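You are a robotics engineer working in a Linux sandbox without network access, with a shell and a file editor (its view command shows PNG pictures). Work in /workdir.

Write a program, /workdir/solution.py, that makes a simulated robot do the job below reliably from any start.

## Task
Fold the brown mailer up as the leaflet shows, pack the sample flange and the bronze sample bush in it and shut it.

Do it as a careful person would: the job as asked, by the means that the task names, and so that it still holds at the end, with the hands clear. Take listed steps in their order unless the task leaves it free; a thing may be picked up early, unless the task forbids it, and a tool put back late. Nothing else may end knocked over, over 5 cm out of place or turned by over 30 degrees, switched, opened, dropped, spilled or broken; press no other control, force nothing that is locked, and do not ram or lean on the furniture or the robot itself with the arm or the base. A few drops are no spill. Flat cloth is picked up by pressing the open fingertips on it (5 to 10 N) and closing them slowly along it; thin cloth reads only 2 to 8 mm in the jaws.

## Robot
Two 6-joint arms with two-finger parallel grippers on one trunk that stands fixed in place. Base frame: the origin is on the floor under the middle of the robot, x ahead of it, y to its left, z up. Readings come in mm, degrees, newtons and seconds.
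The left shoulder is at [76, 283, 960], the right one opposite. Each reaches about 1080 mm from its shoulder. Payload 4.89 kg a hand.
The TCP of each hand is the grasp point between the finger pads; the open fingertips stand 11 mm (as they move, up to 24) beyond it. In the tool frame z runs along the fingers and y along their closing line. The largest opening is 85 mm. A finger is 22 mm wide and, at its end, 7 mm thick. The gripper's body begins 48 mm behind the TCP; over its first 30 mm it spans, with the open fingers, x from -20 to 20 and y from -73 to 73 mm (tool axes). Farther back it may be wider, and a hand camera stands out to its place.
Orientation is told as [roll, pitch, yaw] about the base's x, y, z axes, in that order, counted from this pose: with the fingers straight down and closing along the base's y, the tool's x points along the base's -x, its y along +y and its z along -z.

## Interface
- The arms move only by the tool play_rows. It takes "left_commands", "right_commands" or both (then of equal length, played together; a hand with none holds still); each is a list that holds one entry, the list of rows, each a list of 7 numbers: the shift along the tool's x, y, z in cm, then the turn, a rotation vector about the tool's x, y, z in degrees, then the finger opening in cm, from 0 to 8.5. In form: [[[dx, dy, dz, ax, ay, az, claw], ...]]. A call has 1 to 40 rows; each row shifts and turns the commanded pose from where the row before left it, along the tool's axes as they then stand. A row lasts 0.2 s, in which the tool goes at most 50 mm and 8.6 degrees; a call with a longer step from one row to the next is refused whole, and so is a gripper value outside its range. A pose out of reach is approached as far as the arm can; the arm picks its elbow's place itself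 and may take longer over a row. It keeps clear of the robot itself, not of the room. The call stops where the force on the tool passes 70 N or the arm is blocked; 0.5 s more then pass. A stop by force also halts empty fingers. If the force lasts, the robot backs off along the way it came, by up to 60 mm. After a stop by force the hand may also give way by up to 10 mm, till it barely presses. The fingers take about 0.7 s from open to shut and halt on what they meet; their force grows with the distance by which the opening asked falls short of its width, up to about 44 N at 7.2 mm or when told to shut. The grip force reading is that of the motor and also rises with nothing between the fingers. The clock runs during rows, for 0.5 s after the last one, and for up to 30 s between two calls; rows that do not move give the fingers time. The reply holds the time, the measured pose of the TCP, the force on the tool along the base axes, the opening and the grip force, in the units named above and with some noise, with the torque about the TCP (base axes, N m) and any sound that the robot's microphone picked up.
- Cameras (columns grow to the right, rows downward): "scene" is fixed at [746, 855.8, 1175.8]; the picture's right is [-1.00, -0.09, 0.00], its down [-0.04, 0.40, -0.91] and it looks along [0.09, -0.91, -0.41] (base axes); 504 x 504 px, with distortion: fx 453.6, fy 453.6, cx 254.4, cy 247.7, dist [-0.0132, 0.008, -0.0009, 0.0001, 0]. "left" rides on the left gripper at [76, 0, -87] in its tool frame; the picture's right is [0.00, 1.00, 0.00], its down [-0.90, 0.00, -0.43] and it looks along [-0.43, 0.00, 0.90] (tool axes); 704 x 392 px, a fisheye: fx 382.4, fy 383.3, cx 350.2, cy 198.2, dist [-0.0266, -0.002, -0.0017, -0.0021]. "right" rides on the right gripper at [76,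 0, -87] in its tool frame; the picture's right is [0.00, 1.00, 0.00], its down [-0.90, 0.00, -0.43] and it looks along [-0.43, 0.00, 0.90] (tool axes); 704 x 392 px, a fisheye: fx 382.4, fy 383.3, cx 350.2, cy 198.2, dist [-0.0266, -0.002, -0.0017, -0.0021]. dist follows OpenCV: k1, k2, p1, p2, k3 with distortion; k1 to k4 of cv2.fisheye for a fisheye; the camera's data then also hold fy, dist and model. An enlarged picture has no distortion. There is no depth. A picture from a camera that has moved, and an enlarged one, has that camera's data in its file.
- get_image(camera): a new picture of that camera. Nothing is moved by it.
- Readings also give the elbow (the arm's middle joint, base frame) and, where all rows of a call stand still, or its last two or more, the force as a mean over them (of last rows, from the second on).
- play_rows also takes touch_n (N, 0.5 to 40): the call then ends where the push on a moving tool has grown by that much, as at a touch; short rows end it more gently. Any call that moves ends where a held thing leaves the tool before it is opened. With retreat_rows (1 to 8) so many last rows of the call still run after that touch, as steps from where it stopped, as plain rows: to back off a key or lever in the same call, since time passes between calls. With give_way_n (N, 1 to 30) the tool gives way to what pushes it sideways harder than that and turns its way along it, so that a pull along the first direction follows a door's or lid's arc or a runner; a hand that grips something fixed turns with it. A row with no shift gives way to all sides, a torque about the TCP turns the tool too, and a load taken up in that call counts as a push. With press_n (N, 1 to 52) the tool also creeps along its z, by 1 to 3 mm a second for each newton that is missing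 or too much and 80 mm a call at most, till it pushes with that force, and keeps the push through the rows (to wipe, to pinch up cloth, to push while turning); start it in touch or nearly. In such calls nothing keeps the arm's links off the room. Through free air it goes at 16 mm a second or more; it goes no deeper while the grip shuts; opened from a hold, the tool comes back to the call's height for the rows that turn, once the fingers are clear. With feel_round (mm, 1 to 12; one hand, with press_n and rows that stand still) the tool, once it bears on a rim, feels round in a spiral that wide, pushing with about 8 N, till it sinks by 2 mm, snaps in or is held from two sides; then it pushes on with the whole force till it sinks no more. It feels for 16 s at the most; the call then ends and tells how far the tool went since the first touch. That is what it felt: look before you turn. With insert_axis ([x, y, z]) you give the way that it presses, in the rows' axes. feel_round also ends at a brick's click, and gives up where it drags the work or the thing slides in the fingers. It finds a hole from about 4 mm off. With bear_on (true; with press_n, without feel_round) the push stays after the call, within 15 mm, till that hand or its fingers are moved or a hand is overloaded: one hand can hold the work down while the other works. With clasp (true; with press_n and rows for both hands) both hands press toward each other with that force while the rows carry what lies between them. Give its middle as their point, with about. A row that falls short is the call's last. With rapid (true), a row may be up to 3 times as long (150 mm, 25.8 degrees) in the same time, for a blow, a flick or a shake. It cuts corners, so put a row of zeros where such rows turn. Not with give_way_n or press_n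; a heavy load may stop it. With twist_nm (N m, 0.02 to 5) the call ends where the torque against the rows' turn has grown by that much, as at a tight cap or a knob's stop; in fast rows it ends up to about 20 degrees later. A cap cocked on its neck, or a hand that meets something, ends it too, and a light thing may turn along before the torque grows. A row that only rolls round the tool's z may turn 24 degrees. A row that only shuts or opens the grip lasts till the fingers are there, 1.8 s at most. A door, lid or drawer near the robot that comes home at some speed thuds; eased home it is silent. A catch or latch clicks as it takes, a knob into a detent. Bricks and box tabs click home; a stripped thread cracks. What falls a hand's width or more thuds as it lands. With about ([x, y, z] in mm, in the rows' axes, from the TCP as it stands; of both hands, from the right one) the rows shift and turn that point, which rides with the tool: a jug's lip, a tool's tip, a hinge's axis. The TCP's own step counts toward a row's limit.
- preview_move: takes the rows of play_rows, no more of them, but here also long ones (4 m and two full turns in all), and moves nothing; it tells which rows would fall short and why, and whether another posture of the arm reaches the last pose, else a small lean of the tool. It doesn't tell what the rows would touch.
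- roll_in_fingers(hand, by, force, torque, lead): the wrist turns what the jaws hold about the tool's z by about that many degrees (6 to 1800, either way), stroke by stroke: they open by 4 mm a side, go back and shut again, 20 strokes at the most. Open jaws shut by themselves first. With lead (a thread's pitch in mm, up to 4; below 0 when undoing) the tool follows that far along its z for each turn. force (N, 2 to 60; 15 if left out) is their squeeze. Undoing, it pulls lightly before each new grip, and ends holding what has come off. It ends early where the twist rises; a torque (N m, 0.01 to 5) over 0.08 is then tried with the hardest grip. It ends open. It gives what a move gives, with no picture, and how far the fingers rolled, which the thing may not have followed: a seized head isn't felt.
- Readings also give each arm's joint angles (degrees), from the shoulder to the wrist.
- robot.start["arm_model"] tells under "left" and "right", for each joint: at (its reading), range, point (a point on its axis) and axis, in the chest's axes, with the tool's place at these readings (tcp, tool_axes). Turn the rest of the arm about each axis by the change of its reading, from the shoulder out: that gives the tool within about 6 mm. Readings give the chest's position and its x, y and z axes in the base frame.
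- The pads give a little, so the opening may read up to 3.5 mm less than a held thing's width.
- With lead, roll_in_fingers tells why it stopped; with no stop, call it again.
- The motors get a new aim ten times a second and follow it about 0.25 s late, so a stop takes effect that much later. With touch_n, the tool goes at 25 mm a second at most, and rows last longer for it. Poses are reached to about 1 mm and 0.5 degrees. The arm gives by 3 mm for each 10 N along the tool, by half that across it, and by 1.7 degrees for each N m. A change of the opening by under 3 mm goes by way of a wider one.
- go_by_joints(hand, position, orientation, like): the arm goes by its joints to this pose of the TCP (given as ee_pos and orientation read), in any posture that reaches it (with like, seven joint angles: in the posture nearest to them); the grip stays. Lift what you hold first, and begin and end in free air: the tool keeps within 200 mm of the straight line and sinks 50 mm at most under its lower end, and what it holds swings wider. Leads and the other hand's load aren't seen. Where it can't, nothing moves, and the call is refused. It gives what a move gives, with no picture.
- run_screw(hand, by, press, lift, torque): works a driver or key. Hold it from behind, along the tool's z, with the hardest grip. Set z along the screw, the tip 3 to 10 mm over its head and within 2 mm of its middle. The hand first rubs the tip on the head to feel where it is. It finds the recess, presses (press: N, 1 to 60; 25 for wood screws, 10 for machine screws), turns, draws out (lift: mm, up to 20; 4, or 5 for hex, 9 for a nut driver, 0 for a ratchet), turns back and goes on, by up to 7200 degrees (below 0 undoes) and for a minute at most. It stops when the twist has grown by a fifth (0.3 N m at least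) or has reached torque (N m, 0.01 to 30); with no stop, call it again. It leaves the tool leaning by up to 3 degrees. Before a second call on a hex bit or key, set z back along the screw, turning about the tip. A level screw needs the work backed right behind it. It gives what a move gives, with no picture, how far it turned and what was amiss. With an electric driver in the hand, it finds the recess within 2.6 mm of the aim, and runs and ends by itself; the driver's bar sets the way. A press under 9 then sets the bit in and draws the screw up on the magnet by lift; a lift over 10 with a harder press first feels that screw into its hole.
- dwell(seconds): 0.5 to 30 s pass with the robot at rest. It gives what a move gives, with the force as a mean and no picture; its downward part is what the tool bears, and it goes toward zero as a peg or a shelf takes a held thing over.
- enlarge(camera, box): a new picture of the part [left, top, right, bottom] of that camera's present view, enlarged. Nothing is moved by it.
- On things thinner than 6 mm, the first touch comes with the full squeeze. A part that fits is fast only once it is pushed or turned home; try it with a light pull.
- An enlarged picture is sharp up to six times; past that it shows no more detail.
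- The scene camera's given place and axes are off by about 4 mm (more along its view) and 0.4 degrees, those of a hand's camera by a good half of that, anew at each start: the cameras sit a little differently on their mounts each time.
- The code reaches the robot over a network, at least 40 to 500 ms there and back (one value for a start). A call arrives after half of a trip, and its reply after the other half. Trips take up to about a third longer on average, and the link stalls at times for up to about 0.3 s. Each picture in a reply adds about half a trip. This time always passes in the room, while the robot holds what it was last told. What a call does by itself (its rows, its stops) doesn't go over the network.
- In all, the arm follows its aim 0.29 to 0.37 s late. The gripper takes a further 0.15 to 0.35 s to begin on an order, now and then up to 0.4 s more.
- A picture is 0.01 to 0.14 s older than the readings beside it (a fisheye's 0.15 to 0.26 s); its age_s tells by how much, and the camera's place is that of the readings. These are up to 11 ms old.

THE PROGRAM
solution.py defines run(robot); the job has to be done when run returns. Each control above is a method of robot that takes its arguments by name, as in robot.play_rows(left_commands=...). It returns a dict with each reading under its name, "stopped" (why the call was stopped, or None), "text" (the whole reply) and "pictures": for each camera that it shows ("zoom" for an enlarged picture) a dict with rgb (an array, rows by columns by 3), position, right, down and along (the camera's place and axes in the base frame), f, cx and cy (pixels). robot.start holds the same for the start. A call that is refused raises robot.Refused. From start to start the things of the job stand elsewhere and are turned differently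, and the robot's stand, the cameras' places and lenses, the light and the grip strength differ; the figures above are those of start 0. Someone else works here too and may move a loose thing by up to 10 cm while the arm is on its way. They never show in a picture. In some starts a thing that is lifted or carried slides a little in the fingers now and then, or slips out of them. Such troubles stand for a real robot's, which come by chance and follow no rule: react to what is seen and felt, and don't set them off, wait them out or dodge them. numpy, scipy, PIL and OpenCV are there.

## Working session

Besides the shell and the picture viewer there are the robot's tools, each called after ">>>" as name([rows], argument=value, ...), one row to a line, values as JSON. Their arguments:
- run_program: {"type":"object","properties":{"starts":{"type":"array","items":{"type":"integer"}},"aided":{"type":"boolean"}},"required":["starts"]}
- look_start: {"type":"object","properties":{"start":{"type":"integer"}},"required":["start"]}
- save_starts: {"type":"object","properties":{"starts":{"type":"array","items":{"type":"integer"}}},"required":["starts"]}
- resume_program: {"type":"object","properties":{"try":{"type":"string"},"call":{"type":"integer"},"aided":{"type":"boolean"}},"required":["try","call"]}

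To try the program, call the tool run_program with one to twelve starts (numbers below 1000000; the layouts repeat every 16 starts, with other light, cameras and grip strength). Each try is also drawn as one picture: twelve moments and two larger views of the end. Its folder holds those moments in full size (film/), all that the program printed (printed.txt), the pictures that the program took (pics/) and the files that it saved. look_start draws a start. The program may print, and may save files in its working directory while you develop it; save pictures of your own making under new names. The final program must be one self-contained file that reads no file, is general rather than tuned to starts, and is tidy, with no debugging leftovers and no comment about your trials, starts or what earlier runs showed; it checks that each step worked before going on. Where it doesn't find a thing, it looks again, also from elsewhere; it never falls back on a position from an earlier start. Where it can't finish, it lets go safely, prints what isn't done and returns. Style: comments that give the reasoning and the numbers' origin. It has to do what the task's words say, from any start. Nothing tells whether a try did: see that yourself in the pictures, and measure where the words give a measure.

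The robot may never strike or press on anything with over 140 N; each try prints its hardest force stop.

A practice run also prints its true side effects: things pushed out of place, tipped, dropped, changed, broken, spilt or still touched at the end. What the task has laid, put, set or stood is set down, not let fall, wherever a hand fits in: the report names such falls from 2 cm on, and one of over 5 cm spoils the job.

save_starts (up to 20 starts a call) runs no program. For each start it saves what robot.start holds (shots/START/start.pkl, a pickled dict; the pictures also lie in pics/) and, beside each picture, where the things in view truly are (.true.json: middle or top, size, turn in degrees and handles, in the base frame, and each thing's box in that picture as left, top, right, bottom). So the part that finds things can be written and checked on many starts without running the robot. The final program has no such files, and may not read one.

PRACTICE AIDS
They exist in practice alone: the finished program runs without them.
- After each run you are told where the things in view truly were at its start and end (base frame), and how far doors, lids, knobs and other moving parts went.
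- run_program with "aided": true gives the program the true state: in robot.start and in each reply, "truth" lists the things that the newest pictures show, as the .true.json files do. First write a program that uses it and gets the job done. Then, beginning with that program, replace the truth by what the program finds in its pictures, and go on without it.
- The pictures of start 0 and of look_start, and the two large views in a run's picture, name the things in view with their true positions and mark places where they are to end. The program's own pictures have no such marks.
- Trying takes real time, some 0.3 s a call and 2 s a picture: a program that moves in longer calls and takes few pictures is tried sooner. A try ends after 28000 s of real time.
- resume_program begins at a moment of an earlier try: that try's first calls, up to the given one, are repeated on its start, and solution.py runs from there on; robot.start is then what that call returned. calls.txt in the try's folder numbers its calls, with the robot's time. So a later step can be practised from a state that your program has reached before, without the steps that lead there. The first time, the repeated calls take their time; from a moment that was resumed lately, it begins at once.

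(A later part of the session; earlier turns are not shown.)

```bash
        self.go(hand, *map(behind_ear, np.linspace(-60, 165, 20)), speed=60, rest=20)
        self.go(hand, *map(behind_ear, np.linspace(153, 94, 6)), free(15, 115, 22), free(15, 150, 50), speed=100)
        self.state[f"{hand} {wall} ear"] = 92

    def straighten(self, hand, wall):
        """Push a wall upright: leaning out by over 6 degrees, it lifts its ear into the side's way."""
        end = 1 if wall == "back" else -1
        axes = lean(50, yaw=-12 if wall == "back" else 0)  # turned so that the hand stays behind the wing
        self.go(hand, ((end * 15, 165, 55), lean(50)), ((end * 105, 160, 50), axes), ((end * 105, 75, 50), axes))
        self.go(hand, ((end * 51, 75, 50), axes, 0, (end * PAD, 0, 0)), speed=60, rest=3)
        self.go(hand, ((end * 85, 75, 50), axes), ((end * 85, 175, 60), axes), ((0, 180, 100), lean(40)))
        self.state[wall] = 86

    def fold_ears(self, hand):
        unfolded = leaning = ("front", "back")
        for _ in range(3):
            for wall in ("front", "back"):
                if wall in unfolded:
                    self.fold_ear(hand, wall)
                if wall in unfolded or wall in leaning:
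                    self.straighten(hand, wall)
            view = self.peek(hand)
            self.measure(view, "front", 60, 105)
            unfolded = [wall for wall in ("front", "back") if self.measure(view, f"{hand} {wall} ear", -30, 125) < 75]
            leaning = [wall for wall in ("front", "back") if self.state[wall] < 82]
            if not unfolded and not leaning:
                return
        raise Trouble(f"the {hand} ears do not stay in place")

    def curl_side(self, hand):
        """Lift the flap by its overhanging corner and curl it over the ears.

        A push folds whichever crease it has the longest lever on. So the flap comes up straight,
        and only when the outer wall rests on the ears do the next two creases yield in turn."""

        def outside(side, ridge, radius, gap):
            """(v, z) near the inner wall's outer face, with the first two creases folded so far."""
            return vec(HALF_V, SKIN) + swing(SIDE, side, 0) + swing(RIDGE + radius, side + ridge, SKIN + gap)

        overhang = -18 - self.depth(self.at((0, SIGN[hand] * 215, 0)))  # the finger clears the edge by 7
        lower = 45, (0, 22.5, 0)
        self.go(hand, *[((overhang, v, z), lean(45, 10), *lower) for v, z in ((240, 50), (232, 5), (222, -12), (203, -26))])
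        path = [((np.interp(side, (20, 70), (overhang, -15)), *outside(side, ridge, radius, gap)),
                 lean(out, np.interp(side, (20, 70), (10, 4))), *lower)
                for side, ridge, radius, gap, out in (
                    (5, 0, 41, 16, 45), (15, 0, 40, 11, 45), (30, 0, 37, 6, 45), (45, 0, 33, 0, 45),
                    (60, 0, 28, 0, 40), (75, 0, 26, 0, 30), (92, 0, 26, 0, 20),
                    (93, 20, 26, 0, 15), (93, 40, 26, 0, 15), (93, 60, 26, 0, 15), (92, 80, 26, 0, 15))]
        self.go(hand, *path[:7], speed=70)
        self.go(hand, *path[7:], speed=40)
        # Let it spring half back, and take it up again with the inner finger, which is to end inside the box.
        self.go(hand, ((-15, 80, 110), lean(15, 4), *lower), ((-15, 150, 140), lean(20, 4), *lower))
        inner = 36, (0, -21, 0)
        self.go(hand, ((-8, 195, 135), lean(35, 4), *inner), ((-8, 185, 75), lean(35, 4), *inner))
        self.go(hand, *[((-8, *outside(side, ridge, 28, gap)), lean(out, 4), *inner) for side, ridge, gap, out in (
            (50, 45, 5, 25), (60, 50, 4, 20), (72, 55, 3, 12), (85, 60, 2, 5), (91, 70, 1, 0), (91, 88, 0, 0))], speed=50)

    def lock_side(self, hand):
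        """Come down astride the wall, squeeze the inner wall onto the ears and push its tab into the slot."""
        upright, clicks = lean(0, 4), self.arms.clicks
        for _ in range(3):
            self.go(hand, ((-8, 78, 55), upright, 36), ((-8, 78, 24), upright, 36), speed=40)
            # The outer finger stays by the outer wall while the inner one closes in.
            self.go(hand, *[((-8, 95 - gap / 2, 24), upright, gap) for gap in (32, 26, 20, 14)], rest=3)
            self.go(hand, ((-8, 90, 24), upright, 8), ((-8, 90, 24), upright, 0), rest=5)
            if not self.grips_wall(hand):
                raise Trouble(f"the {hand} side did not come between the fingers")
            # The tab is over its slot only while squeezed. At half the grip the outer
            # finger slides, and the inner one takes its wall down: that needs 30 N.
            self.arms.fingers(hand, 7)
            self.arms.press_down(hand, 36, rest=12)
            self.arms.fingers(hand, 40)
            self.go(hand, ((-8, 90, 90), upright, 40), ((-5, 89, 90), upright, 0), rest=3)
            self.go(hand, ((-5, 89, 70), upright, 0))
            self.arms.press_down(hand, 25, rest=15)
            # Right home, the wall's top is 64 high under this push; with the tab on the floor, 66.5.
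            locked = self.tip_height(hand) < 65.3 and (self.arms.clicks > clicks or self.tip_height(hand) > 62)
            self.arms.shift([hand], UP * 25)
            if locked:
                self.state.update({f"{hand} {name}": 90 for name in ("side", "ridge", "inner", "front ear", "back ear")})
                return
            self.go(hand, ((-8, 80, 80), upright, 40), rest=3)
        raise Trouble(f"the {hand} side's tab did not go into its slot")

    def grips_wall(self, hand):
        return 7 < self.arms.opening(hand) < 14  # a side is three layers and two gaps: 9.5

    def grip_side(self, hand, u=-8, ahead=4, z=35):
        self.go(hand, ((u - 45 * sin(ahead), 90, z + 45), lean(0, ahead), 30), rest=1)
        self.go(hand, ((u, 90, z), lean(0, ahead), 30), speed=80)
        self.arms.fingers(hand, 4)
        if not self.grips_wall(hand):
            raise Trouble(f"the {hand} side wall is not where it should stand")

    def release_side(self, hand):
        self.arms.fingers(hand, 30)
        self.arms.shift([hand], -60 * self.arms.aim[hand][1][:, 2])

    def slide_box(self, hand, goal):
        """Slide the box by its gripped side wall."""
        position, axes = self.arms.pose(hand)
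        turn = rot(UP, goal["turn"] - self.state["turn"])
        target = self.at((0, 0, 0), goal) + turn @ (position - self.at((0, 0, 0)))
        self.arms.move({hand: [(position + UP, axes, 4), (target + UP, turn @ axes, 4), (target, turn @ axes, 4)]}, speed=60)
        self.state = goal

    def build_sides(self):
        self.pin(SIDES_DEPTH, 7, 12)
        for hand in HANDS:
            self.fold_ears(hand)
            self.curl_side(hand)
            self.lock_side(hand)
            if hand == "left":  # the finished wall is the handle from here on
                self.grip_side("left")
                self.unpin()
                self.slide_box("left", self.placed(SIDES_DEPTH))
                self.peek("right")
        self.stand_by("right")
        self.slide_box("left", self.placed(LID_DEPTH, 20))
        self.release_side("left")
        self.peek("left")
        self.stand_by("left")

    # ---- the lid

    def fold_wing(self, hand):
        """Sweep the wing round like an ear. Resting just past square, it enters the box by itself."""

        def behind_wing(angle):
            crease = np.interp(angle, (-50, 0, 60, 120), (60, 50, 50, 66))  # the lid yields forward, then back
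            v, u = swing(38, angle)
            return ((crease - u, WING_V + (v if angle > 0 else 38), 116), lean(58, yaw=max(angle, 0) / 15), 0,
                    (PAD * np.clip((90 - angle) / 15, -1, 1), -6, 0))

        for fold in (163, 168, 173):
            self.go(hand, ((0, 175, 130), lean(58)), ((100, 165, 116), lean(58)), behind_wing(-50))
            self.go(hand, *map(behind_wing, np.linspace(-50, fold, 20)), speed=60, rest=20)
            self.go(hand, *map(behind_wing, np.linspace(152, 86, 7)), ((15, 130, 116), lean(58)),
                    ((0, 170, 130), lean(40)), speed=100)
            self.state[f"{hand} wing"] = 93
            if self.measure(self.peek(hand), f"{hand} wing", 60, 125) >= 86:
                return
        raise Trouble(f"the {hand} wing does not stay folded")

    def fold_tuck(self, hand):
        """Take the tuck loosely between the fingers, just above its crease, and tip it forward.

        It is not overfolded: its spring against the front wall is what keeps the lid shut."""

        def across(u, z, ahead, opening):
            return (u, 0, z), lean(0, ahead, -90), opening

        crease = RIM + LID
        self.go(hand, ((-30, 150, 240), lean(0, 10, -30), 55), across(48, 238, 8, 55), across(52, crease + 14, 8, 55))
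        self.go(hand, across(52, crease + 12, 8, 5), rest=4)
        # Up to 82 degrees: any flatter, and the wrist's housing comes near the bench.
        self.go(hand, *[across(np.interp(angle, (8, 25), (54, 48)) - 12 * sin(angle), crease + 12 * cos(angle), angle, 5)
                        for angle in np.linspace(8, 82, 14)], rest=5)
        self.go(hand, across(38, 170, 68, 42), across(30, 178, 55, 48), across(-10, 212, 50, 48), across(25, 228, 10, 42))
        self.state.update(lid=3, tuck=42)

    def lower_lid(self, hand):
        """Bring the lid down with the fingers astride the tuck's crease.

        The tuck's tip passes inside the front wall only if it is folded by over 107 degrees
        (the triangle of lid, tuck and the box's depth), so it is held at 121 till it is in."""

        def astride(lid, tuck):
            """The front finger on the tuck, 32 from the crease, and the rear one on the lid, 42 away."""
            rise, droop = 90 - lid, lid + tuck - 90
            crease = vec(HALF_U - LID * cos(rise), -10, RIM + LID * sin(rise))
            point = crease + 32 * vec(-cos(droop), 0, -sin(droop)) + SKIN * vec(-sin(droop), 0, cos(droop))
            below_lid = (crease - point) @ vec(sin(rise), 0, cos(rise)) + SKIN
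            return point, lean(0, max(3, np.degrees(np.arcsin(below_lid / 42)) - rise), -90), 42, (0, 21, 0)

        def on_lid(z, ahead, opening):
            return (4, -10, z), lean(0, ahead, -90), opening, (0, -opening / 2, 0)

        lid, tuck = self.state["lid"], self.state["tuck"]
        self.go(hand, astride(lid, tuck - 17), astride(lid, tuck),
                *[astride(max(lid, a), max(tuck, b)) for a, b in ((12, 50), (20, 68), (28, 82))], speed=60)
        self.go(hand, *[astride(*angles) for angles in ((35, 95), (40, 110), (45, 121))], speed=40)
        self.go(hand, *[astride(*angles) for angles in ((51, 121), (57, 121))], speed=40)
        self.go(hand, *[astride(*angles) for angles in ((62, 121), (67, 119))], speed=40)
        # The tip is 13 deep now. The front finger makes way, and the rear one goes on pushing.
        self.go(hand, on_lid(82, 8, 52), on_lid(76, 0, 66), on_lid(62, -5, 72), speed=20, rest=10)
        self.arms.shift([hand], UP * 80, speed=60)

    def press_home(self, hand):
        """Push the front wall upright again after the tuck has slid down it, then the lid's edge down."""
        tipped, upright = lean(0, 15, -90), lean(0, 0, -90)
        self.go(hand, ((-85, -30, 110), tipped), ((-80, -30, 50), tipped), rest=2)
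        self.go(hand, ((-57, -30, 50), tipped), speed=25, rest=10)
        self.go(hand, ((-75, -30, 50), tipped), ((-70, -10, 90), tipped), ((-42, 0, 90), upright), ((-42, 0, 72), upright))
        self.arms.press_down(hand, 8, rest=25)
        self.arms.shift([hand], UP * 50)

    def lid_is_down(self, hand, least):
        """Measure the lid's angle from the side. With its tuck outside, it springs half open."""
        view = self.view_from(hand, (30, 150, 150), lean(45))
        rough = self.likeliest(view, [{**self.state, "back": 90, "lid": lid, "tuck": tuck}
                                      for lid in range(0, 91, 6) for tuck in ((92,) if lid > 70 else (0, 30, 60, 100))])
        self.state, agreeing = fit([view], rough, {**LOOSE, "lid": 6, "front": 3})
        return agreeing >= 40 and self.state["lid"] >= least

    def shut(self):
        self.peek("right")
        self.grip_side("right")
        self.fold_wing("left")
        self.grip_side("left", -22, 20, 42)  # in front of the folded wing
        self.release_side("right")
        self.fold_wing("right")
        # A finger behind the back wall sets it upright and keeps the box from being pushed away.
        backstop = lean(60, yaw=-10), 0, (PAD, 0, 0)
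        self.go("right", ((20, 190, 130), lean(45)), *[(point, *backstop) for point in ((110, 190, 70), (85, 25, 50))])
        self.go("right", ((53, 25, 50), *backstop), speed=60)
        self.release_side("left")
        self.peek("left")
        for _ in range(4):
            if self.state["lid"] < 15 and self.state["tuck"] < 20:
                self.fold_tuck("left")
            else:
                self.go("left", ((-30, 150, 240), lean(0, 10, -30), 42), ((-20, -10, 230), lean(0, 5, -90), 42))
            self.lower_lid("left")
            if self.lid_is_down("left", 74):
                self.press_home("left")
                if self.lid_is_down("left", 85):
                    self.go("right", ((100, 40, 50), lean(60)), ((100, 190, 80), lean(60)))
                    return
        raise Trouble("the lid does not stay shut")

    def let_go(self):
        """Set down what is carried, open what grips, and lift both hands clear."""
        if self.carrier:
            self.arms.shift([self.carrier], -UP * self.tip_height(self.carrier), speed=20, touch_n=3)
        for hand in HANDS:
            if self.arms.opening(hand) > 2:
                self.arms.fingers(hand, min(85, self.arms.opening(hand) + 15))
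            self.arms.shift([hand], -70 * self.arms.aim[hand][1][:, 2], speed=60)
            self.arms.shift([hand], UP * max(0, 240 - self.tip_height(hand)), speed=100)


def run(robot):
    job = Job(robot)
    steps = [("raising the front and back wall", job.raise_walls), ("locking the sides", job.build_sides),
             ("packing the parts", job.pack_parts), ("shutting the lid", job.shut)]
    try:
        while steps:
            steps[0][1]()
            steps.pop(0)
        print("The mailer is folded, packed and shut.")
    except (Trouble, robot.Refused) as trouble:
        print(f"Stopped: {trouble}. Not done: {', '.join(name for name, _ in steps)}.")
    try:
        job.let_go()
    except (Trouble, robot.Refused) as trouble:
        print(f"The hands could not be lifted clear: {trouble}.")
E
python3 - <<'E'
s=open('/workdir/src/c_arms.py').read()
s=s.replace('''    def move(self, paths, speed=150, rest=0, **options):
        """Play hand -> waypoints, then rest for so many rows. Returns why it stopped early, if so."""''','''    def move(self, paths, speed=150, rest=0, laden=False, **options):
        """Play hand -> waypoints, then rest for so many rows.

        Returns the reason if a touch that was asked for, or the loss of a load, ended it early."""''')
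s=s.replace('''                # Also said when fingers lift off card; a carried part is checked by the opening.
''','''                if laden:
                    return stop
                # This is also said when fingers lift off the card: go on from that row.
''')
open('/workdir/src/c_arms.py','w').write(s)
s=open('/workdir/src/b_vision.py').read()
s=s.replace('''    def front_edge(self):''','''    def distance_to(self, mask):
        return cv2.distanceTransform((mask == 0).astype(np.uint8), cv2.DIST_L2, 5) * self.CELL

    def front_edge(self):''')
open('/workdir/src/b_vision.py','w').write(s)
s=open('/workdir/src/devtail.py').read()
s=s.replace("'peek','overview')","'peek','overviews','view_from','<genexpr>')").replace("j.at('left',at)","j.at(at)")
s=s.replace("_init=Job.__init__","""_ca=View.crease_angle
def ca(self,state,name,angles):
    a,c=_ca(self,state,name,angles); log(f'  meas {AB(name)}={a:.0f} c{c:.3f}',SPY.T.get(name,'')); return a,c
View.crease_angle=ca
_fd=Plan.find_disc
def fd(self,metal,r):
    s,xy=_fd(self,metal,r); t=SPY.T.get('flange' if metal=='steel' else 'bush')
    if not any(x.function=='survey' for x in inspect.stack(0)): log(f'  disc {metal} {s:.2f} {fm(xy)}',fm(xy-t[:2],1) if t else '')
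    return s,xy
Plan.find_disc=fd
_th=Job.tip_height
def th(self,h):
    z=_th(self,h)
    if inspect.stack(0)[1].function in ('lock_side','calibrate'): log(f'  tip {z:.1f}')
    return z
Job.tip_height=th
_init=Job.__init__""")
open('/workdir/src/devtail.py','w').write(s)
E
./B
```

```text
1238 solution.py
```

>>> run_program(starts=[9], aided=true)

```text
start 9: the program ran to its end; ended at 672 s after 265 calls; force stops 0; side effects: none; picture: runs/027_start9/film.png
truly, at the start (base frame, mm): brown mailer middle [768.0, 57.0, 741.0], turned -107.0 degrees; sample flange middle [727.0, -208.0, 748.0], turned -35.0 degrees; brown mailer inside top [771.0, 56.0, 743.0], turned -107.0 degrees; bronze sample bush middle [890.0, 346.0, 748.0], turned 170.0 degrees; brown mailer right inner wall middle [710.0, -125.0, 741.0], turned to -0.0 degrees (shut 90.0, open 0.0); brown mailer right wall top middle [720.0, -93.0, 741.0], turned to -0.0 degrees (shut 90.0, open 0.0); brown mailer right front ear middle [657.0, -26.0, 741.0], turned to -0.0 degrees (shut 90.0, open 0.0); brown mailer right outer wall middle [731.0, -61.0, 741.0], turned to -0.0 degrees (shut 90.0, open 0.0); brown mailer right back ear middle [811.0, -74.0, 741.0], turned to 0.0 degrees (shut 90.0, open 0.0); brown mailer left front ear middle [725.0, 189.0, 741.0], turned to -0.0 degrees (shut 90.0, open 0.0); brown mailer front wall middle [690.0, 82.0, 741.0], turned to 0.0 degrees (shut 90.0, open 0.0); brown mailer right lid wing middle [891.0, -91.0, 741.0], turned to 0.0 degrees (shut 90.0, open 0.0)
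truly, at the end (base frame, mm): brown mailer middle [778.0, 58.0, 741.0], turned 171.0 degrees; sample flange middle [736.0, 89.0, 751.0], turned -142.0 degrees; brown mailer inside top [778.0, 54.0, 743.0], turned 171.0 degrees; bronze sample bush middle [815.0, 84.0, 751.0], turned 79.0 degrees; brown mailer tuck flap middle [781.0, 76.0, 899.0], turned to -40.2 degrees (shut 90.0, open 0.0); brown mailer lid middle [775.0, 39.0, 837.0], turned to 48.8 degrees (shut 90.0, open 0.0); brown mailer left lid wing middle [857.0, 42.0, 822.0], turned to 94.9 degrees (shut 90.0, open 0.0); brown mailer left wall top middle [867.0, 44.0, 803.0], turned to 89.3 degrees (shut 90.0, open 0.0); brown mailer back wall middle [770.0, 6.0, 772.0], turned to 86.6 degrees (shut 90.0, open 0.0); brown mailer left inner wall middle [864.0, 45.0, 773.0], turned to 90.0 degrees (shut 90.0, open 0.0); brown mailer left outer wall middle [871.0, 44.0, 772.0], turned to 89.5 degrees (shut 90.0, open 0.0); brown mailer front wall middle [786.0, 110.0, 772.0], turned to 88.5 degrees (shut 90.0, open 0.0); brown mailer right lid wing middle [697.0, 67.0, 822.0], turned to 90.8 degrees (shut 90.0, open 0.0); brown mailer right wall top middle [689.0, 72.0, 802.0], turned to 91.2 degrees (shut 90.0, open 0.0); brown mailer right back ear middle [684.0, 42.0, 772.0], turned to 89.4 degrees (shut 90.0, open 0.0); brown mailer right inner wall middle [693.0, 72.0, 773.0], turned to 88.1 degrees (shut 90.0, open 0.0)
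truly, parts that move: brown mailer right inner wall turns from 90 (shut) to 0 (open) degrees: -0 at the start, -0 to 110.7 on the way, 88.1 at the end; brown mailer right wall top turns from 90 (shut) to 0 (open) degrees: -0 at the start, -0.2 to 99.1 on the way, 91.2 at the end; brown mailer right front ear turns from 90 (shut) to 0 (open) degrees: -0 at the start, -36.6 to 159.4 on the way, 89.4 at the end; brown mailer right outer wall turns from 90 (shut) to 0 (open) degrees: -0 at the start, -0.1 to 90.5 on the way, 89.5 at the end; brown mailer right back ear turns from 90 (shut) to 0 (open) degrees: 0 at the start, -26.9 to 161.7 on the way, 89.4 at the end; brown mailer left front ear turns from 90 (shut) to 0 (open) degrees: -0 at the start, -36.6 to 158.8 on the way, 89.4 at the end; brown mailer front wall turns from 90 (shut) to 0 (open) degrees: 0 at the start, -3.9 to 149.2 on the way, 88.5 at the end; brown mailer right lid wing turns from 90 (shut) to 0 (open) degrees: 0 at the start, 0 to 158.2 on the way, 90.8 at the end
Stopped: the lid does not stay shut. Not done: shutting the lid.
```

```bash
cd /workdir && ./L | cut -c1-160
```

```text
/workdir/runs/027_start9
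1 survey:560 t2 L F-0.2,-1.1,-1.3 x=768 y=57 turn=-17 flange=727,-208,748,0 bush=890,346,748,0 
 3 fit n=492 766.2,57.5,-17.4 ERR -1.8,0.5,-0.4
 disc steel 0.98 728,-209 1.0,-1.0
8 pick:662 t14 R o26.2 
9 move_part:676 t16 R o26.2 flange=726,-209,759,0 
10 move_part:676 t18 R o26.2 flange=760,-325,761,0 
11 move_part:676 t19 R o26.2 flange=761,-324,756,0 
12 move_part:681 t21 R e0,0,5 o26.2 flange=762,-324,749,0 row 6 (right hand): the force on the tool changed b
 17 fit n=491 766.6,57.5,-17.4 ERR -1.4,0.5,-0.4
19 drag:756 t40 L e3,-2,-5 F2.9,0.6,8.1 R e3,5,-5 F1.6,4.9,12.9 x=716 y=2 turn=-3 
20 drag:757 t41 L e-2,0,-4 R e0,-2,-6 
 23 fit n=425 714.3,1.2,-3.3 ERR -1.7,0.2,-0.3
25 drag:756 t54 L e2,-2,-5 F4.1,0.7,7.1 R e1,2,-5 F-2.2,-1.9,6.1 x=712 turn=0 
26 drag:757 t56 L e-2,0,-5 
 29 fit n=407 710.2,0.8,-0.3 ERR -0.8,-0.2,-0.3
32 calibrate:587 t70 L e0,0,9 row 13 (left hand): the force on the tool changed b
 tip 2.9
 46 fit n=1075 711.6,1.1,-0.3 ERR 0.6,0.1,-0.3
 mount -0.0,-1.7,0.2,-0.2,0.1,0.0 1.0,0.1,3.2,-0.2,-0.1,0.1
48 raise_back_wall:814 t102 x=708 y=0 tilt=19 F=-3 
50 raise_back_wall:817 t107 x=711 tilt=6 
51 raise_back_wall:818 t109 L F1.4,0.1,29.9 tilt=0 lid=4 B=6 
52 raise_back_wall:819 t114 R F-0.8,0.4,1.8 tk=2 B=123 lid=9 
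53 raise_back_wall:821 t117 R F1.6,-0.1,2.1 B=128 lid=1 
54 raise_back_wall:823 t125 R e2,-3,4 F7.9,-7.3,10.1 B=146 lid=-5 lbe=-27 rbe=-27 
55 raise_back_wall:825 t129 B=85 rbe=-11 lbe=-11 lid=-0 
57 raise_back_wall:828 t133 L e0,0,-14 
58 raise_back_wall:829 t135 L F0.1,0.2,1.6 
 60 fit n=171 711.0,1.7,-0.5 B=85 lid=-1 ERR 1.0,0.7,-0.5,0.6,-0.5
62 pin:783 t143 R e0,1,-4 F-7.8,-0.7,31.2 
 64 fit n=130 711.3,2.0,-0.4 B=85 lid=-0 ERR 1.3,1.0,-0.4,0.4,-0.1
66 raise_front_wall:842 t159 L e-2,0,11 F-13.4,2.4,19.2 x=713 F=148 rfe=-30 lfe=-30 
67 raise_front_wall:842 t162 L e-1,0,11 F-9.4,2.6,17.7 rfe=-37 lfe=-37 
68 raise_front_wall:843 t165 rfe=-17 lfe=-17 F=87 
 70 fit n=138 714.1,2.0,-1.2 B=84 lid=-0 ERR 1.1,1.0,-0.2,0.1,0.1
 meas F=87 c0.063 87.1
71 unpin:791 t170 R e0,-1,-17 
 74 fit n=180 713.8,1.6,-1.2 B=85 lid=-1 ERR 0.8,0.6,-0.2,0.5,-0.4
76 drag:756 t182 L e4,-2,-5 F4.0,1.6,9.0 R e3,1,-5 F4.0,0.0,9.6 x=686 
77 drag:757 t183 L e-2,-1,-5 R e-1,0,-4 
78 pin:777 t186 B=82 
 79 fit n=171 685.3,0.7,-0.6 B=83 lid=-1 ERR 0.3,0.7,0.4,0.6,-0.4
81 pin:783 t191 R F-5.8,-0.8,32.5 
 83 fit n=134 685.2,0.6,-0.7 B=82 lid=-0 ERR 0.2,0.6,0.3,0.0,0.1
85 fold_ear:880 t207 lfe=159 F=81 
86 fold_ear:881 t210 lfe=92 
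88 straighten:889 t215 L F-4.7,0.5,-1.1 F=93 
89 straighten:890 t218 F=87 
91 fold_ear:880 t229 lbe=161 B=76 
92 fold_ear:881 t232 lbe=93 
94 straighten:889 t237 B=93 
95 straighten:890 t240 B=85 
 97 fit n=144 685.8,1.1,-0.6 B=85 lid=-0 ERR 0.8,1.1,0.4,0.3,-0.1
 meas F=87 c0.063 87.2
 meas lfe=92 c0.087 91.6
 meas lbe=95 c0.068 92.7
99 curl_side:928 t250 L F-1.0,1.2,-1.3 li=5 lr=5 ls=88 
100 curl_side:929 t253 L F1.1,-0.6,3.4 li=12 lr=70 ls=90 
101 curl_side:931 t255 li=1 lr=33 
102 curl_side:933 t258 ls=47 
103 curl_side:934 t262 L F-0.4,1.5,1.3 lr=80 li=9 ls=90 
104 lock_side:941 t264 L F0.0,0.1,2.5 li=50 lr=96 lbe=91 
105 lock_side:943 t267 L F-1.5,-7.0,2.5 o16.5 lr=78 li=92 lfe=89 
106 lock_side:944 t274 L F-1.1,-5.3,2.5 o9.2 lr=71 li=110 
107 lock_side:949 t277 L F2.8,-1.1,1.0 o9.2 
108 lock_side:950 t280 L e3,-1,-21 F-1.4,2.8,26.8 o9.2 li=97 lr=84 heard: click
110 lock_side:952 t286 L e-2,0,-13 
112 lock_side:954 t292 L e1,0,-7 F-5.4,0.1,24.7 lr=94 li=85 
 tip 63.1
113 lock_side:957 t293 L e-1,1,-12 
115 grip_side:969 t296 L F1.1,-0.4,1.0 
116 grip_side:970 t298 L F1.9,-1.0,0.2 o9.6 
117 unpin:791 t300 R e-1,0,-16 
119 slide_box:983 t304 L F-0.6,0.4,2.6 o9.6 x=682 
 121 fit n=121 683.5,0.0,0.0 B=86 lid=-1 ERR 1.5,0.0,0.0,1.2,-1.0
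123 fold_ear:880 t319 R F1.5,-0.3,0.6 rfe=159 
124 fold_ear:881 t323 rfe=92 
126 straighten:889 t328 x=684 
128 fold_ear:879 t333 x=682 
129 fold_ear:880 t342 rbe=162 
130 fold_ear:881 t345 rbe=93 
132 straighten:889 t350 R F2.3,-1.1,0.2 B=89 
 135 fit n=139 683.6,-0.1,-0.2 B=90 lid=0 ERR 1.6,-0.1,-0.2,1.3,-1.2
 meas F=88 c0.057 89.0
 meas rfe=93 c0.086 92.1
 meas rbe=95 c0.052 93.4
137 curl_side:928 t363 ri=5 rr=6 rs=87 
138 curl_side:929 t366 R F0.1,0.9,2.5 ri=11 rr=69 rs=90 
139 curl_side:931 t368 ri=1 rr=33 
140 curl_side:933 t370 rs=47 
141 curl_side:934 t375 R F0.5,-1.7,2.3 rr=78 ri=9 rs=90 
142 lock_side:941 t377 R F-0.3,0.6,1.5 ri=46 rr=99 
143 lock_side:943 t379 R F1.3,3.5,2.6 o18.4 rr=84 ri=83 rfe=89 rbe=89 
144 lock_side:944 t382 R F1.0,0.7,4.7 o9.4 rr=69 ri=111 
145 lock_side:949 t384 R o9.4 
146 lock_side:950 t388 R e2,0,-10 F-4.3,-1.7,29.7 o9.4 ri=95 rr=86 heard: click
148 lock_side:952 t394 R e0,0,-14 
150 lock_side:954 t399 R e0,1,-7 F-5.1,-0.1,26.6 rr=94 ri=85 
 tip 63.2
151 lock_side:957 t400 R e0,0,-12 
153 slide_box:983 t405 L F0.1,-1.0,1.5 o9.6 x=746 y=20 
 157 fit n=287 746.6,22.1,0.2 B=89 lid=1 ERR -0.4,1.1,0.2,0.3,-0.1
 disc steel 0.97 764,-324 1.7,-0.2
163 pick:662 t423 R o26.3 
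164 move_part:676 t424 R o26.3 flange=761,-324,760,0 
165 move_part:676 t427 R o26.3 flange=739,-168,760,0 
166 move_part:676 t429 R o26.3 flange=740,-168,824,0 
167 move_part:676 t431 R o26.3 flange=742,-9,825,0 
168 move_part:676 t433 R o26.3 flange=743,-9,758,0 
169 move_part:681 t435 R e0,0,6 o26.3 flange=743,-9,752,0 row 5 (right hand): the force on the tool changed b
170 move_part:684 t438 R F0.9,-1.3,-0.1 
172 pack:720 t441 R F0.1,-1.5,4.0 y=22 
 disc steel 0.62 742,-9 -0.9,-1.3
174 pack:721 t444 x=748 
 disc bronze 0.70 893,346 3.0,-0.0
180 pick:662 t455 L o37.1 
181 move_part:676 t456 L o37.1 bush=890,346,761,0 
182 move_part:676 t459 L o37.1 bush=739,211,761,0 
183 move_part:676 t461 L o37.1 bush=736,212,824,0 
184 move_part:676 t463 L o37.1 bush=741,53,824,0 
185 move_part:676 t465 L o37.1 bush=741,54,759,0 
186 move_part:681 t467 L e0,0,5 o37.1 bush=741,53,752,0 row 6 (left hand): the force on the tool changed by
187 move_part:684 t470 y=25 flange=743,-5,751,0 bush=741,57,751,0 
 disc bronze 0.71 744,59 3.2,1.7
191 pack:721 t476 L F0.4,1.4,1.5 
 194 fit n=272 746.5,24.5,-0.8 B=88 lid=-1 ERR -0.5,-0.5,0.2,-0.1,0.2
197 grip_side:970 t486 R o9.7 
198 fold_wing:1015 t490 lr=92 
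199 fold_wing:1016 t499 L F-1.5,1.2,0.6 lw=165 lid=-4 li=88 
200 fold_wing:1017 t502 B=87 lw=95 lid=-1 
 202 fit n=264 747.2,25.5,-0.8 B=88 lid=-2 ERR 0.2,1.5,0.2,0.3,-0.4
 meas lw=96 c0.051 95.4
205 grip_side:970 t512 L F-1.2,-1.7,-0.4 o9.5 
209 fold_wing:1016 t528 R F-1.6,-0.7,0.4 rw=158 rr=92 ri=87 
210 fold_wing:1017 t532 rw=91 B=85 
 212 fit n=264 747.9,24.4,-0.3 B=85 lid=-1 ERR -0.1,-0.6,-0.3,-0.3,0.3
 meas rw=91 c0.072 91.2
214 shut:1095 t540 R F1.9,0.0,-0.8 B=88 lid=1 
215 release_side:975 t543 x=746 lr=90 
 218 fit n=263 745.6,26.1,-1.1 B=89 lid=1 ERR -0.4,1.1,-0.1,0.3,-0.1
221 fold_tuck:1036 t558 L F-1.4,-0.3,1.9 tk=75 lid=5 
222 fold_tuck:1038 t562 lid=2 tk=38 
223 lower_lid:1059 t566 L e0,2,14 F-6.5,4.4,26.9 o46.0 x=748 y=27 turn=-6 tilt=2 bush=745,59,753,2 tk=45 lid=23 
224 lower_lid:1061 t568 L e-1,-1,9 F-7.0,0.4,18.7 o53.3 y=25 tk=83 
225 lower_lid:1062 t570 L e-2,0,11 F-11.2,3.3,22.4 o53.5 flange=741,-5,754,2 lid=33 
226 lower_lid:1063 t572 L e-3,1,9 F-11.4,4.9,16.1 o53.5 lid=43 
227 lower_lid:1065 t576 L F-3.8,0.1,2.6 x=750 y=27 tilt=0 flange=744,-5,751,0 tk=-72 lid=97 
228 lower_lid:1066 t579 turn=-8 tk=-33 lid=55 
229 lid_is_down:1079 t583 L F0.5,0.7,-1.3 lid=47 
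 230 fit n=76 750.9,29.0,-7.8 lid=32 F=82 ERR 1.9,1.0,1.2,-15.2,-6.4
232 lower_lid:1059 t591 tk=-35 
233 lower_lid:1061 t593 L F-10.4,2.7,8.1 tilt=2 tk=-62 lid=65 
234 lower_lid:1062 t595 L F-11.2,0.9,6.0 tilt=0 tk=-65 lid=78 B=84 
235 lower_lid:1063 t596 L F-8.9,2.1,3.3 lid=88 
236 lower_lid:1065 t601 L F-1.6,1.9,4.1 x=748 flange=741,-4,751,0 tk=-76 lid=93 B=87 
237 lower_lid:1066 t603 L e-1,-1,-70 F-2.0,-0.6,1.7 o76.0 tk=-64 lid=86 row 3 (left hand): the held thing left the tool; th
238 lower_lid:1066 t604 tk=-37 lid=55 
239 lid_is_down:1079 t609 x=752 y=36 turn=-17 flange=741,5,751,0 bush=753,68,751,0 lid=45 
 240 fit n=55 759.1,30.2,-12.5 lid=36 F=79 ERR 7.1,-5.8,4.5,-8.6,-9.3
243 lower_lid:1061 t619 L F-7.2,0.9,6.7 tk=-60 lid=59 B=84 
244 lower_lid:1062 t621 L F-9.0,2.7,6.5 tk=-65 lid=72 
245 lower_lid:1063 t622 L F-7.4,1.1,3.2 y=34 lid=82 
246 lower_lid:1065 t627 L F-1.0,1.7,6.6 o69.9 tk=-85 lid=91 B=87 
247 lower_lid:1066 t629 L e-2,0,-66 F-2.3,0.1,1.8 tk=-72 lid=84 row 3 (left hand): the held thing left the tool; th
248 lower_lid:1066 t630 tk=-45 lid=55 
249 lid_is_down:1079 t635 x=761 y=50 turn=-30 flange=744,22,751,0 bush=768,82,751,0 B=85 lid=48 
 250 fit n=50 771.1,37.8,-22.0 lid=41 F=74 ERR 10.1,-12.2,8.0,-7.9,-14.8
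251 shut:1102 t640 tk=-35 
252 lower_lid:1059 t643 tk=-48 lid=51 
253 lower_lid:1061 t645 L e-2,0,5 F-12.4,4.3,10.7 tilt=5 flange=745,21,756,5 bush=769,81,757,5 tk=-57 lid=62 
254 lower_lid:1062 t647 L F-13.7,7.0,9.5 tk=-62 lid=76 
255 lower_lid:1063 t648 L e-4,1,1 F-13.2,7.9,5.1 y=48 bush=767,79,760,6 lid=88 
256 lower_lid:1065 t653 L F-0.1,0.3,6.2 x=763 tilt=0 flange=746,19,751,0 bush=769,79,751,0 lid=90 tk=-90 B=88 
257 lower_lid:1066 t655 L e0,1,-65 F-0.5,1.4,1.6 o75.3 tk=-79 lid=82 row 3 (left hand): the held thing left the tool; th
258 lower_lid:1066 t656 tk=-50 lid=55 
259 lid_is_down:1079 t661 L o3.1 x=774 y=65 turn=-106 tilt=49 flange=737,100,772,49 bush=814,82,772,49 tk=-40 li=90 lid=40 
 260 fit n=29 770.9,43.7,-22.3 lid=-3 F=74 ERR -3.1,-21.3,83.7,-43.5,-14.8
261 let_go:1117 t663 y=61 turn=-104 tilt=37 flange=736,97,766,37 bush=814,83,761,37 lid=49 
262 let_go:1118 t666 tilt=34 flange=736,96,765,34 bush=814,82,761,34 
263 let_go:1119 t667 L e-2,0,-14 left hand out of reach, approached as far as the arm can: row 3 (row 3: joint 3 at its end (1 is at the shoulder); short by 15.
264 let_go:1118 t669 x=778 y=58 turn=-99 tilt=0 flange=736,89,751,0 bush=815,84,751,0 
Stopped: the lid does not stay shut. Not done: shutting the lid.
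```

```bash
cd /workdir; ls; cat src/a_head.py; cat src/c_arms.py
```

```text
B
L
Z
__pycache__
dev.py
lib.py
mont.py
off.py
pics
runs
shots
solution.py
src
start0
steps.py
steps_021.py
t.py
t_parts.py
t_survey.py
v
x.py
"""Fold the mailer as its leaflet shows, pack the flange and the bush, and shut it.

Flat card offers a finger no hold, so the blank is dragged to the bench's front
edge, where fingers get under its flaps. Then: back and front wall up, ears in,
sides rolled over the ears into their slots, parts in, wings and tuck folded,
lid down. The hand cameras follow the mailer by fitting a hinged model of it.

Lengths are in mm, angles in degrees, forces in N. Mailer coordinates (u, v, z)
start on the bench under the middle of its base: u toward the lid, v to the left.
Hand poses are written for the left hand and mirrored for the right one.
"""
import re

import cv2
import numpy as np
from scipy.spatial.transform import Rotation

HANDS = ("left", "right")
SIGN = {"left": 1, "right": -1}
UP = np.array([0.0, 0.0, 1.0])
DOWNWARD = np.diag([-1.0, 1.0, -1.0])  # the tool's axes at roll = pitch = yaw = 0

# The blank's cutting pattern, measured on pictures of it, crease to crease.
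SKIN = 1.3  # half the card's thickness
HALF_U, HALF_V = 51.5, 93.0  # base
WALL, SIDE, RIDGE = 61.5, 62.5, 6.2  # front and back wall, side wall, its narrow top
LID, TUCK = 100.3, 54.7
EAR_V, WING_V = 90.5, 82.5  # creases of the ears and of the lid's wings
RIM = SKIN + WALL  # height of the lid's hinge

PAD = 11.0  # half a finger's width


class Trouble(Exception):
    """A step has not worked; the text says which."""


def vec(*values):
    return np.array(values, float)


def sin(angle):
    return np.sin(np.radians(angle))


def cos(angle):
    return np.cos(np.radians(angle))


def wrap(angle):
    return (angle + 180) % 360 - 180


def rot(axis, angle):
    return Rotation.from_rotvec(np.radians(angle) * np.asarray(axis, float)).as_matrix()


def lean(out=0, ahead=0, roll=0, yaw=0):
    """Tool axes with the wrist tipped outward and the fingers pointing ahead."""
    return rot(UP, yaw) @ rot((1, 0, 0), -out) @ rot((0, 1, 0), -ahead) @ DOWNWARD @ rot(UP, roll)


def tip_length(opening):
    """TCP to fingertips: 24 shut and 11 open, as the fingers swing on 57 mm links."""
    return np.sqrt(57**2 - (opening / 2 - 5.5) ** 2) - 32.73


# ---------------------------------------------------------------- moving


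class Arms:
    """Plays straight moves between poses (TCP, tool axes, opening) as rows."""

    ROW_TIME, MOST_ROWS = 0.2, 40

    def __init__(self, robot):
        self.robot, self.reply = robot, robot.start
        self.aim = {hand: (*self.pose(hand), np.clip(self.opening(hand), 0, 85)) for hand in HANDS}
        self.clicks = 0

    def pose(self, hand):
        turn = Rotation.from_euler("xyz", self.reply[f"{hand}_orientation"], degrees=True)
        return vec(*self.reply[f"{hand}_ee_pos"]), turn.as_matrix() @ DOWNWARD

    def opening(self, hand):
        return self.reply[f"{hand}_opening"]

    def force(self, hand):
        return vec(*self.reply[f"{hand}_contact_force"])

    def tip(self, hand):
        position, axes = self.pose(hand)
        return position + axes[:, 2] * tip_length(min(self.opening(hand), 85))

    def take_reading_as_aim(self, hand):
        self.aim[hand] = (*self.pose(hand), self.aim[hand][2])

    def subdivide(self, paths, speed):
        """One pose a row; the hands reach their waypoints together, turning 35 deg/s at most."""
        poses = {hand: [self.aim[hand]] for hand in paths}
        for goals in zip(*paths.values()):
            legs = [(poses[hand][-1], goal, Rotation.from_matrix(poses[hand][-1][1].T @ goal[1]).as_rotvec())
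                    for hand, goal in zip(paths, goals)]
            seconds = max(max(np.linalg.norm(goal[0] - start[0]) / speed, np.degrees(np.linalg.norm(turn)) / 35)
                          for start, goal, turn in legs)
            shares = np.linspace(0, 1, int(seconds / self.ROW_TIME) + 2)[1:]
            for hand, (start, goal, turn) in zip(paths, legs):
                poses[hand] += [(start[0] + k * (goal[0] - start[0]),
                                 start[1] @ Rotation.from_rotvec(k * turn).as_matrix(),
                                 start[2] + k * (goal[2] - start[2])) for k in shares]
        return {hand: path[1:] for hand, path in poses.items()}

    def row(self, hand, pose):
        position, axes, _ = self.aim[hand]
        self.aim[hand] = pose
        turn = np.degrees(Rotation.from_matrix(axes.T @ pose[1]).as_rotvec())
        return [round(float(x), 5) for x in (*(axes.T @ (pose[0] - position) / 10), *turn, pose[2] / 10)]

    def move(self, paths, speed=150, rest=0, laden=False, **options):
        """Play hand -> waypoints, then rest for so many rows.

        Returns the reason if a touch that was asked for, or the loss of a load, ended it early."""
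        for hand in paths:
            # Rows are relative. An unloaded arm doesn't give, so its reading is the best start.
            if np.linalg.norm(self.force(hand)) < 2.5:
                self.take_reading_as_aim(hand)
        poses = {hand: path + path[-1:] * rest for hand, path in self.subdivide(paths, speed).items()}
        while any(poses.values()):
            rows = {f"{hand}_commands": [[self.row(hand, pose) for pose in path[:self.MOST_ROWS]]]
                    for hand, path in poses.items()}
            self.reply = self.robot.play_rows(**rows, **options)
            text, stop, played = self.reply["text"], self.reply["stopped"], self.MOST_ROWS
            self.clicks += bool(re.search("heard:.*click", text))
            if stop or "press_n" in options or "out of reach" in text:
                for hand in paths:
                    self.take_reading_as_aim(hand)
            if stop and "held thing left" in stop:
                if laden:
                    return stop
                # This is also said when fingers lift off the card: go on from that row.
                row = re.search(r"row (\d+)", stop)
                played = int(row.group(1)) if row else played
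            elif stop and "touch_n" in options:
                return stop
            elif stop:
                raise Trouble(f"a move was cut short ({stop})")
            poses = {hand: path[played:] for hand, path in poses.items()}
        return None

    def shift(self, hands, by, **options):
        """Move in a straight line from where the hands are."""
        return self.move({hand: [(self.aim[hand][0] + by, *self.aim[hand][1:])] for hand in hands}, **options)

    def fingers(self, hand, opening):
        """Open or shut on the spot; five rows cover the gripper's delay and travel."""
        self.move({hand: [(*self.aim[hand][:2], opening)]}, rest=5)

    def press_down(self, hand, force, rest=5, **options):
        downward = [float(x) for x in self.aim[hand][1].T @ -UP]
        self.move({hand: [self.aim[hand]]}, rest=rest, press_n=force, insert_axis=downward, **options)
```

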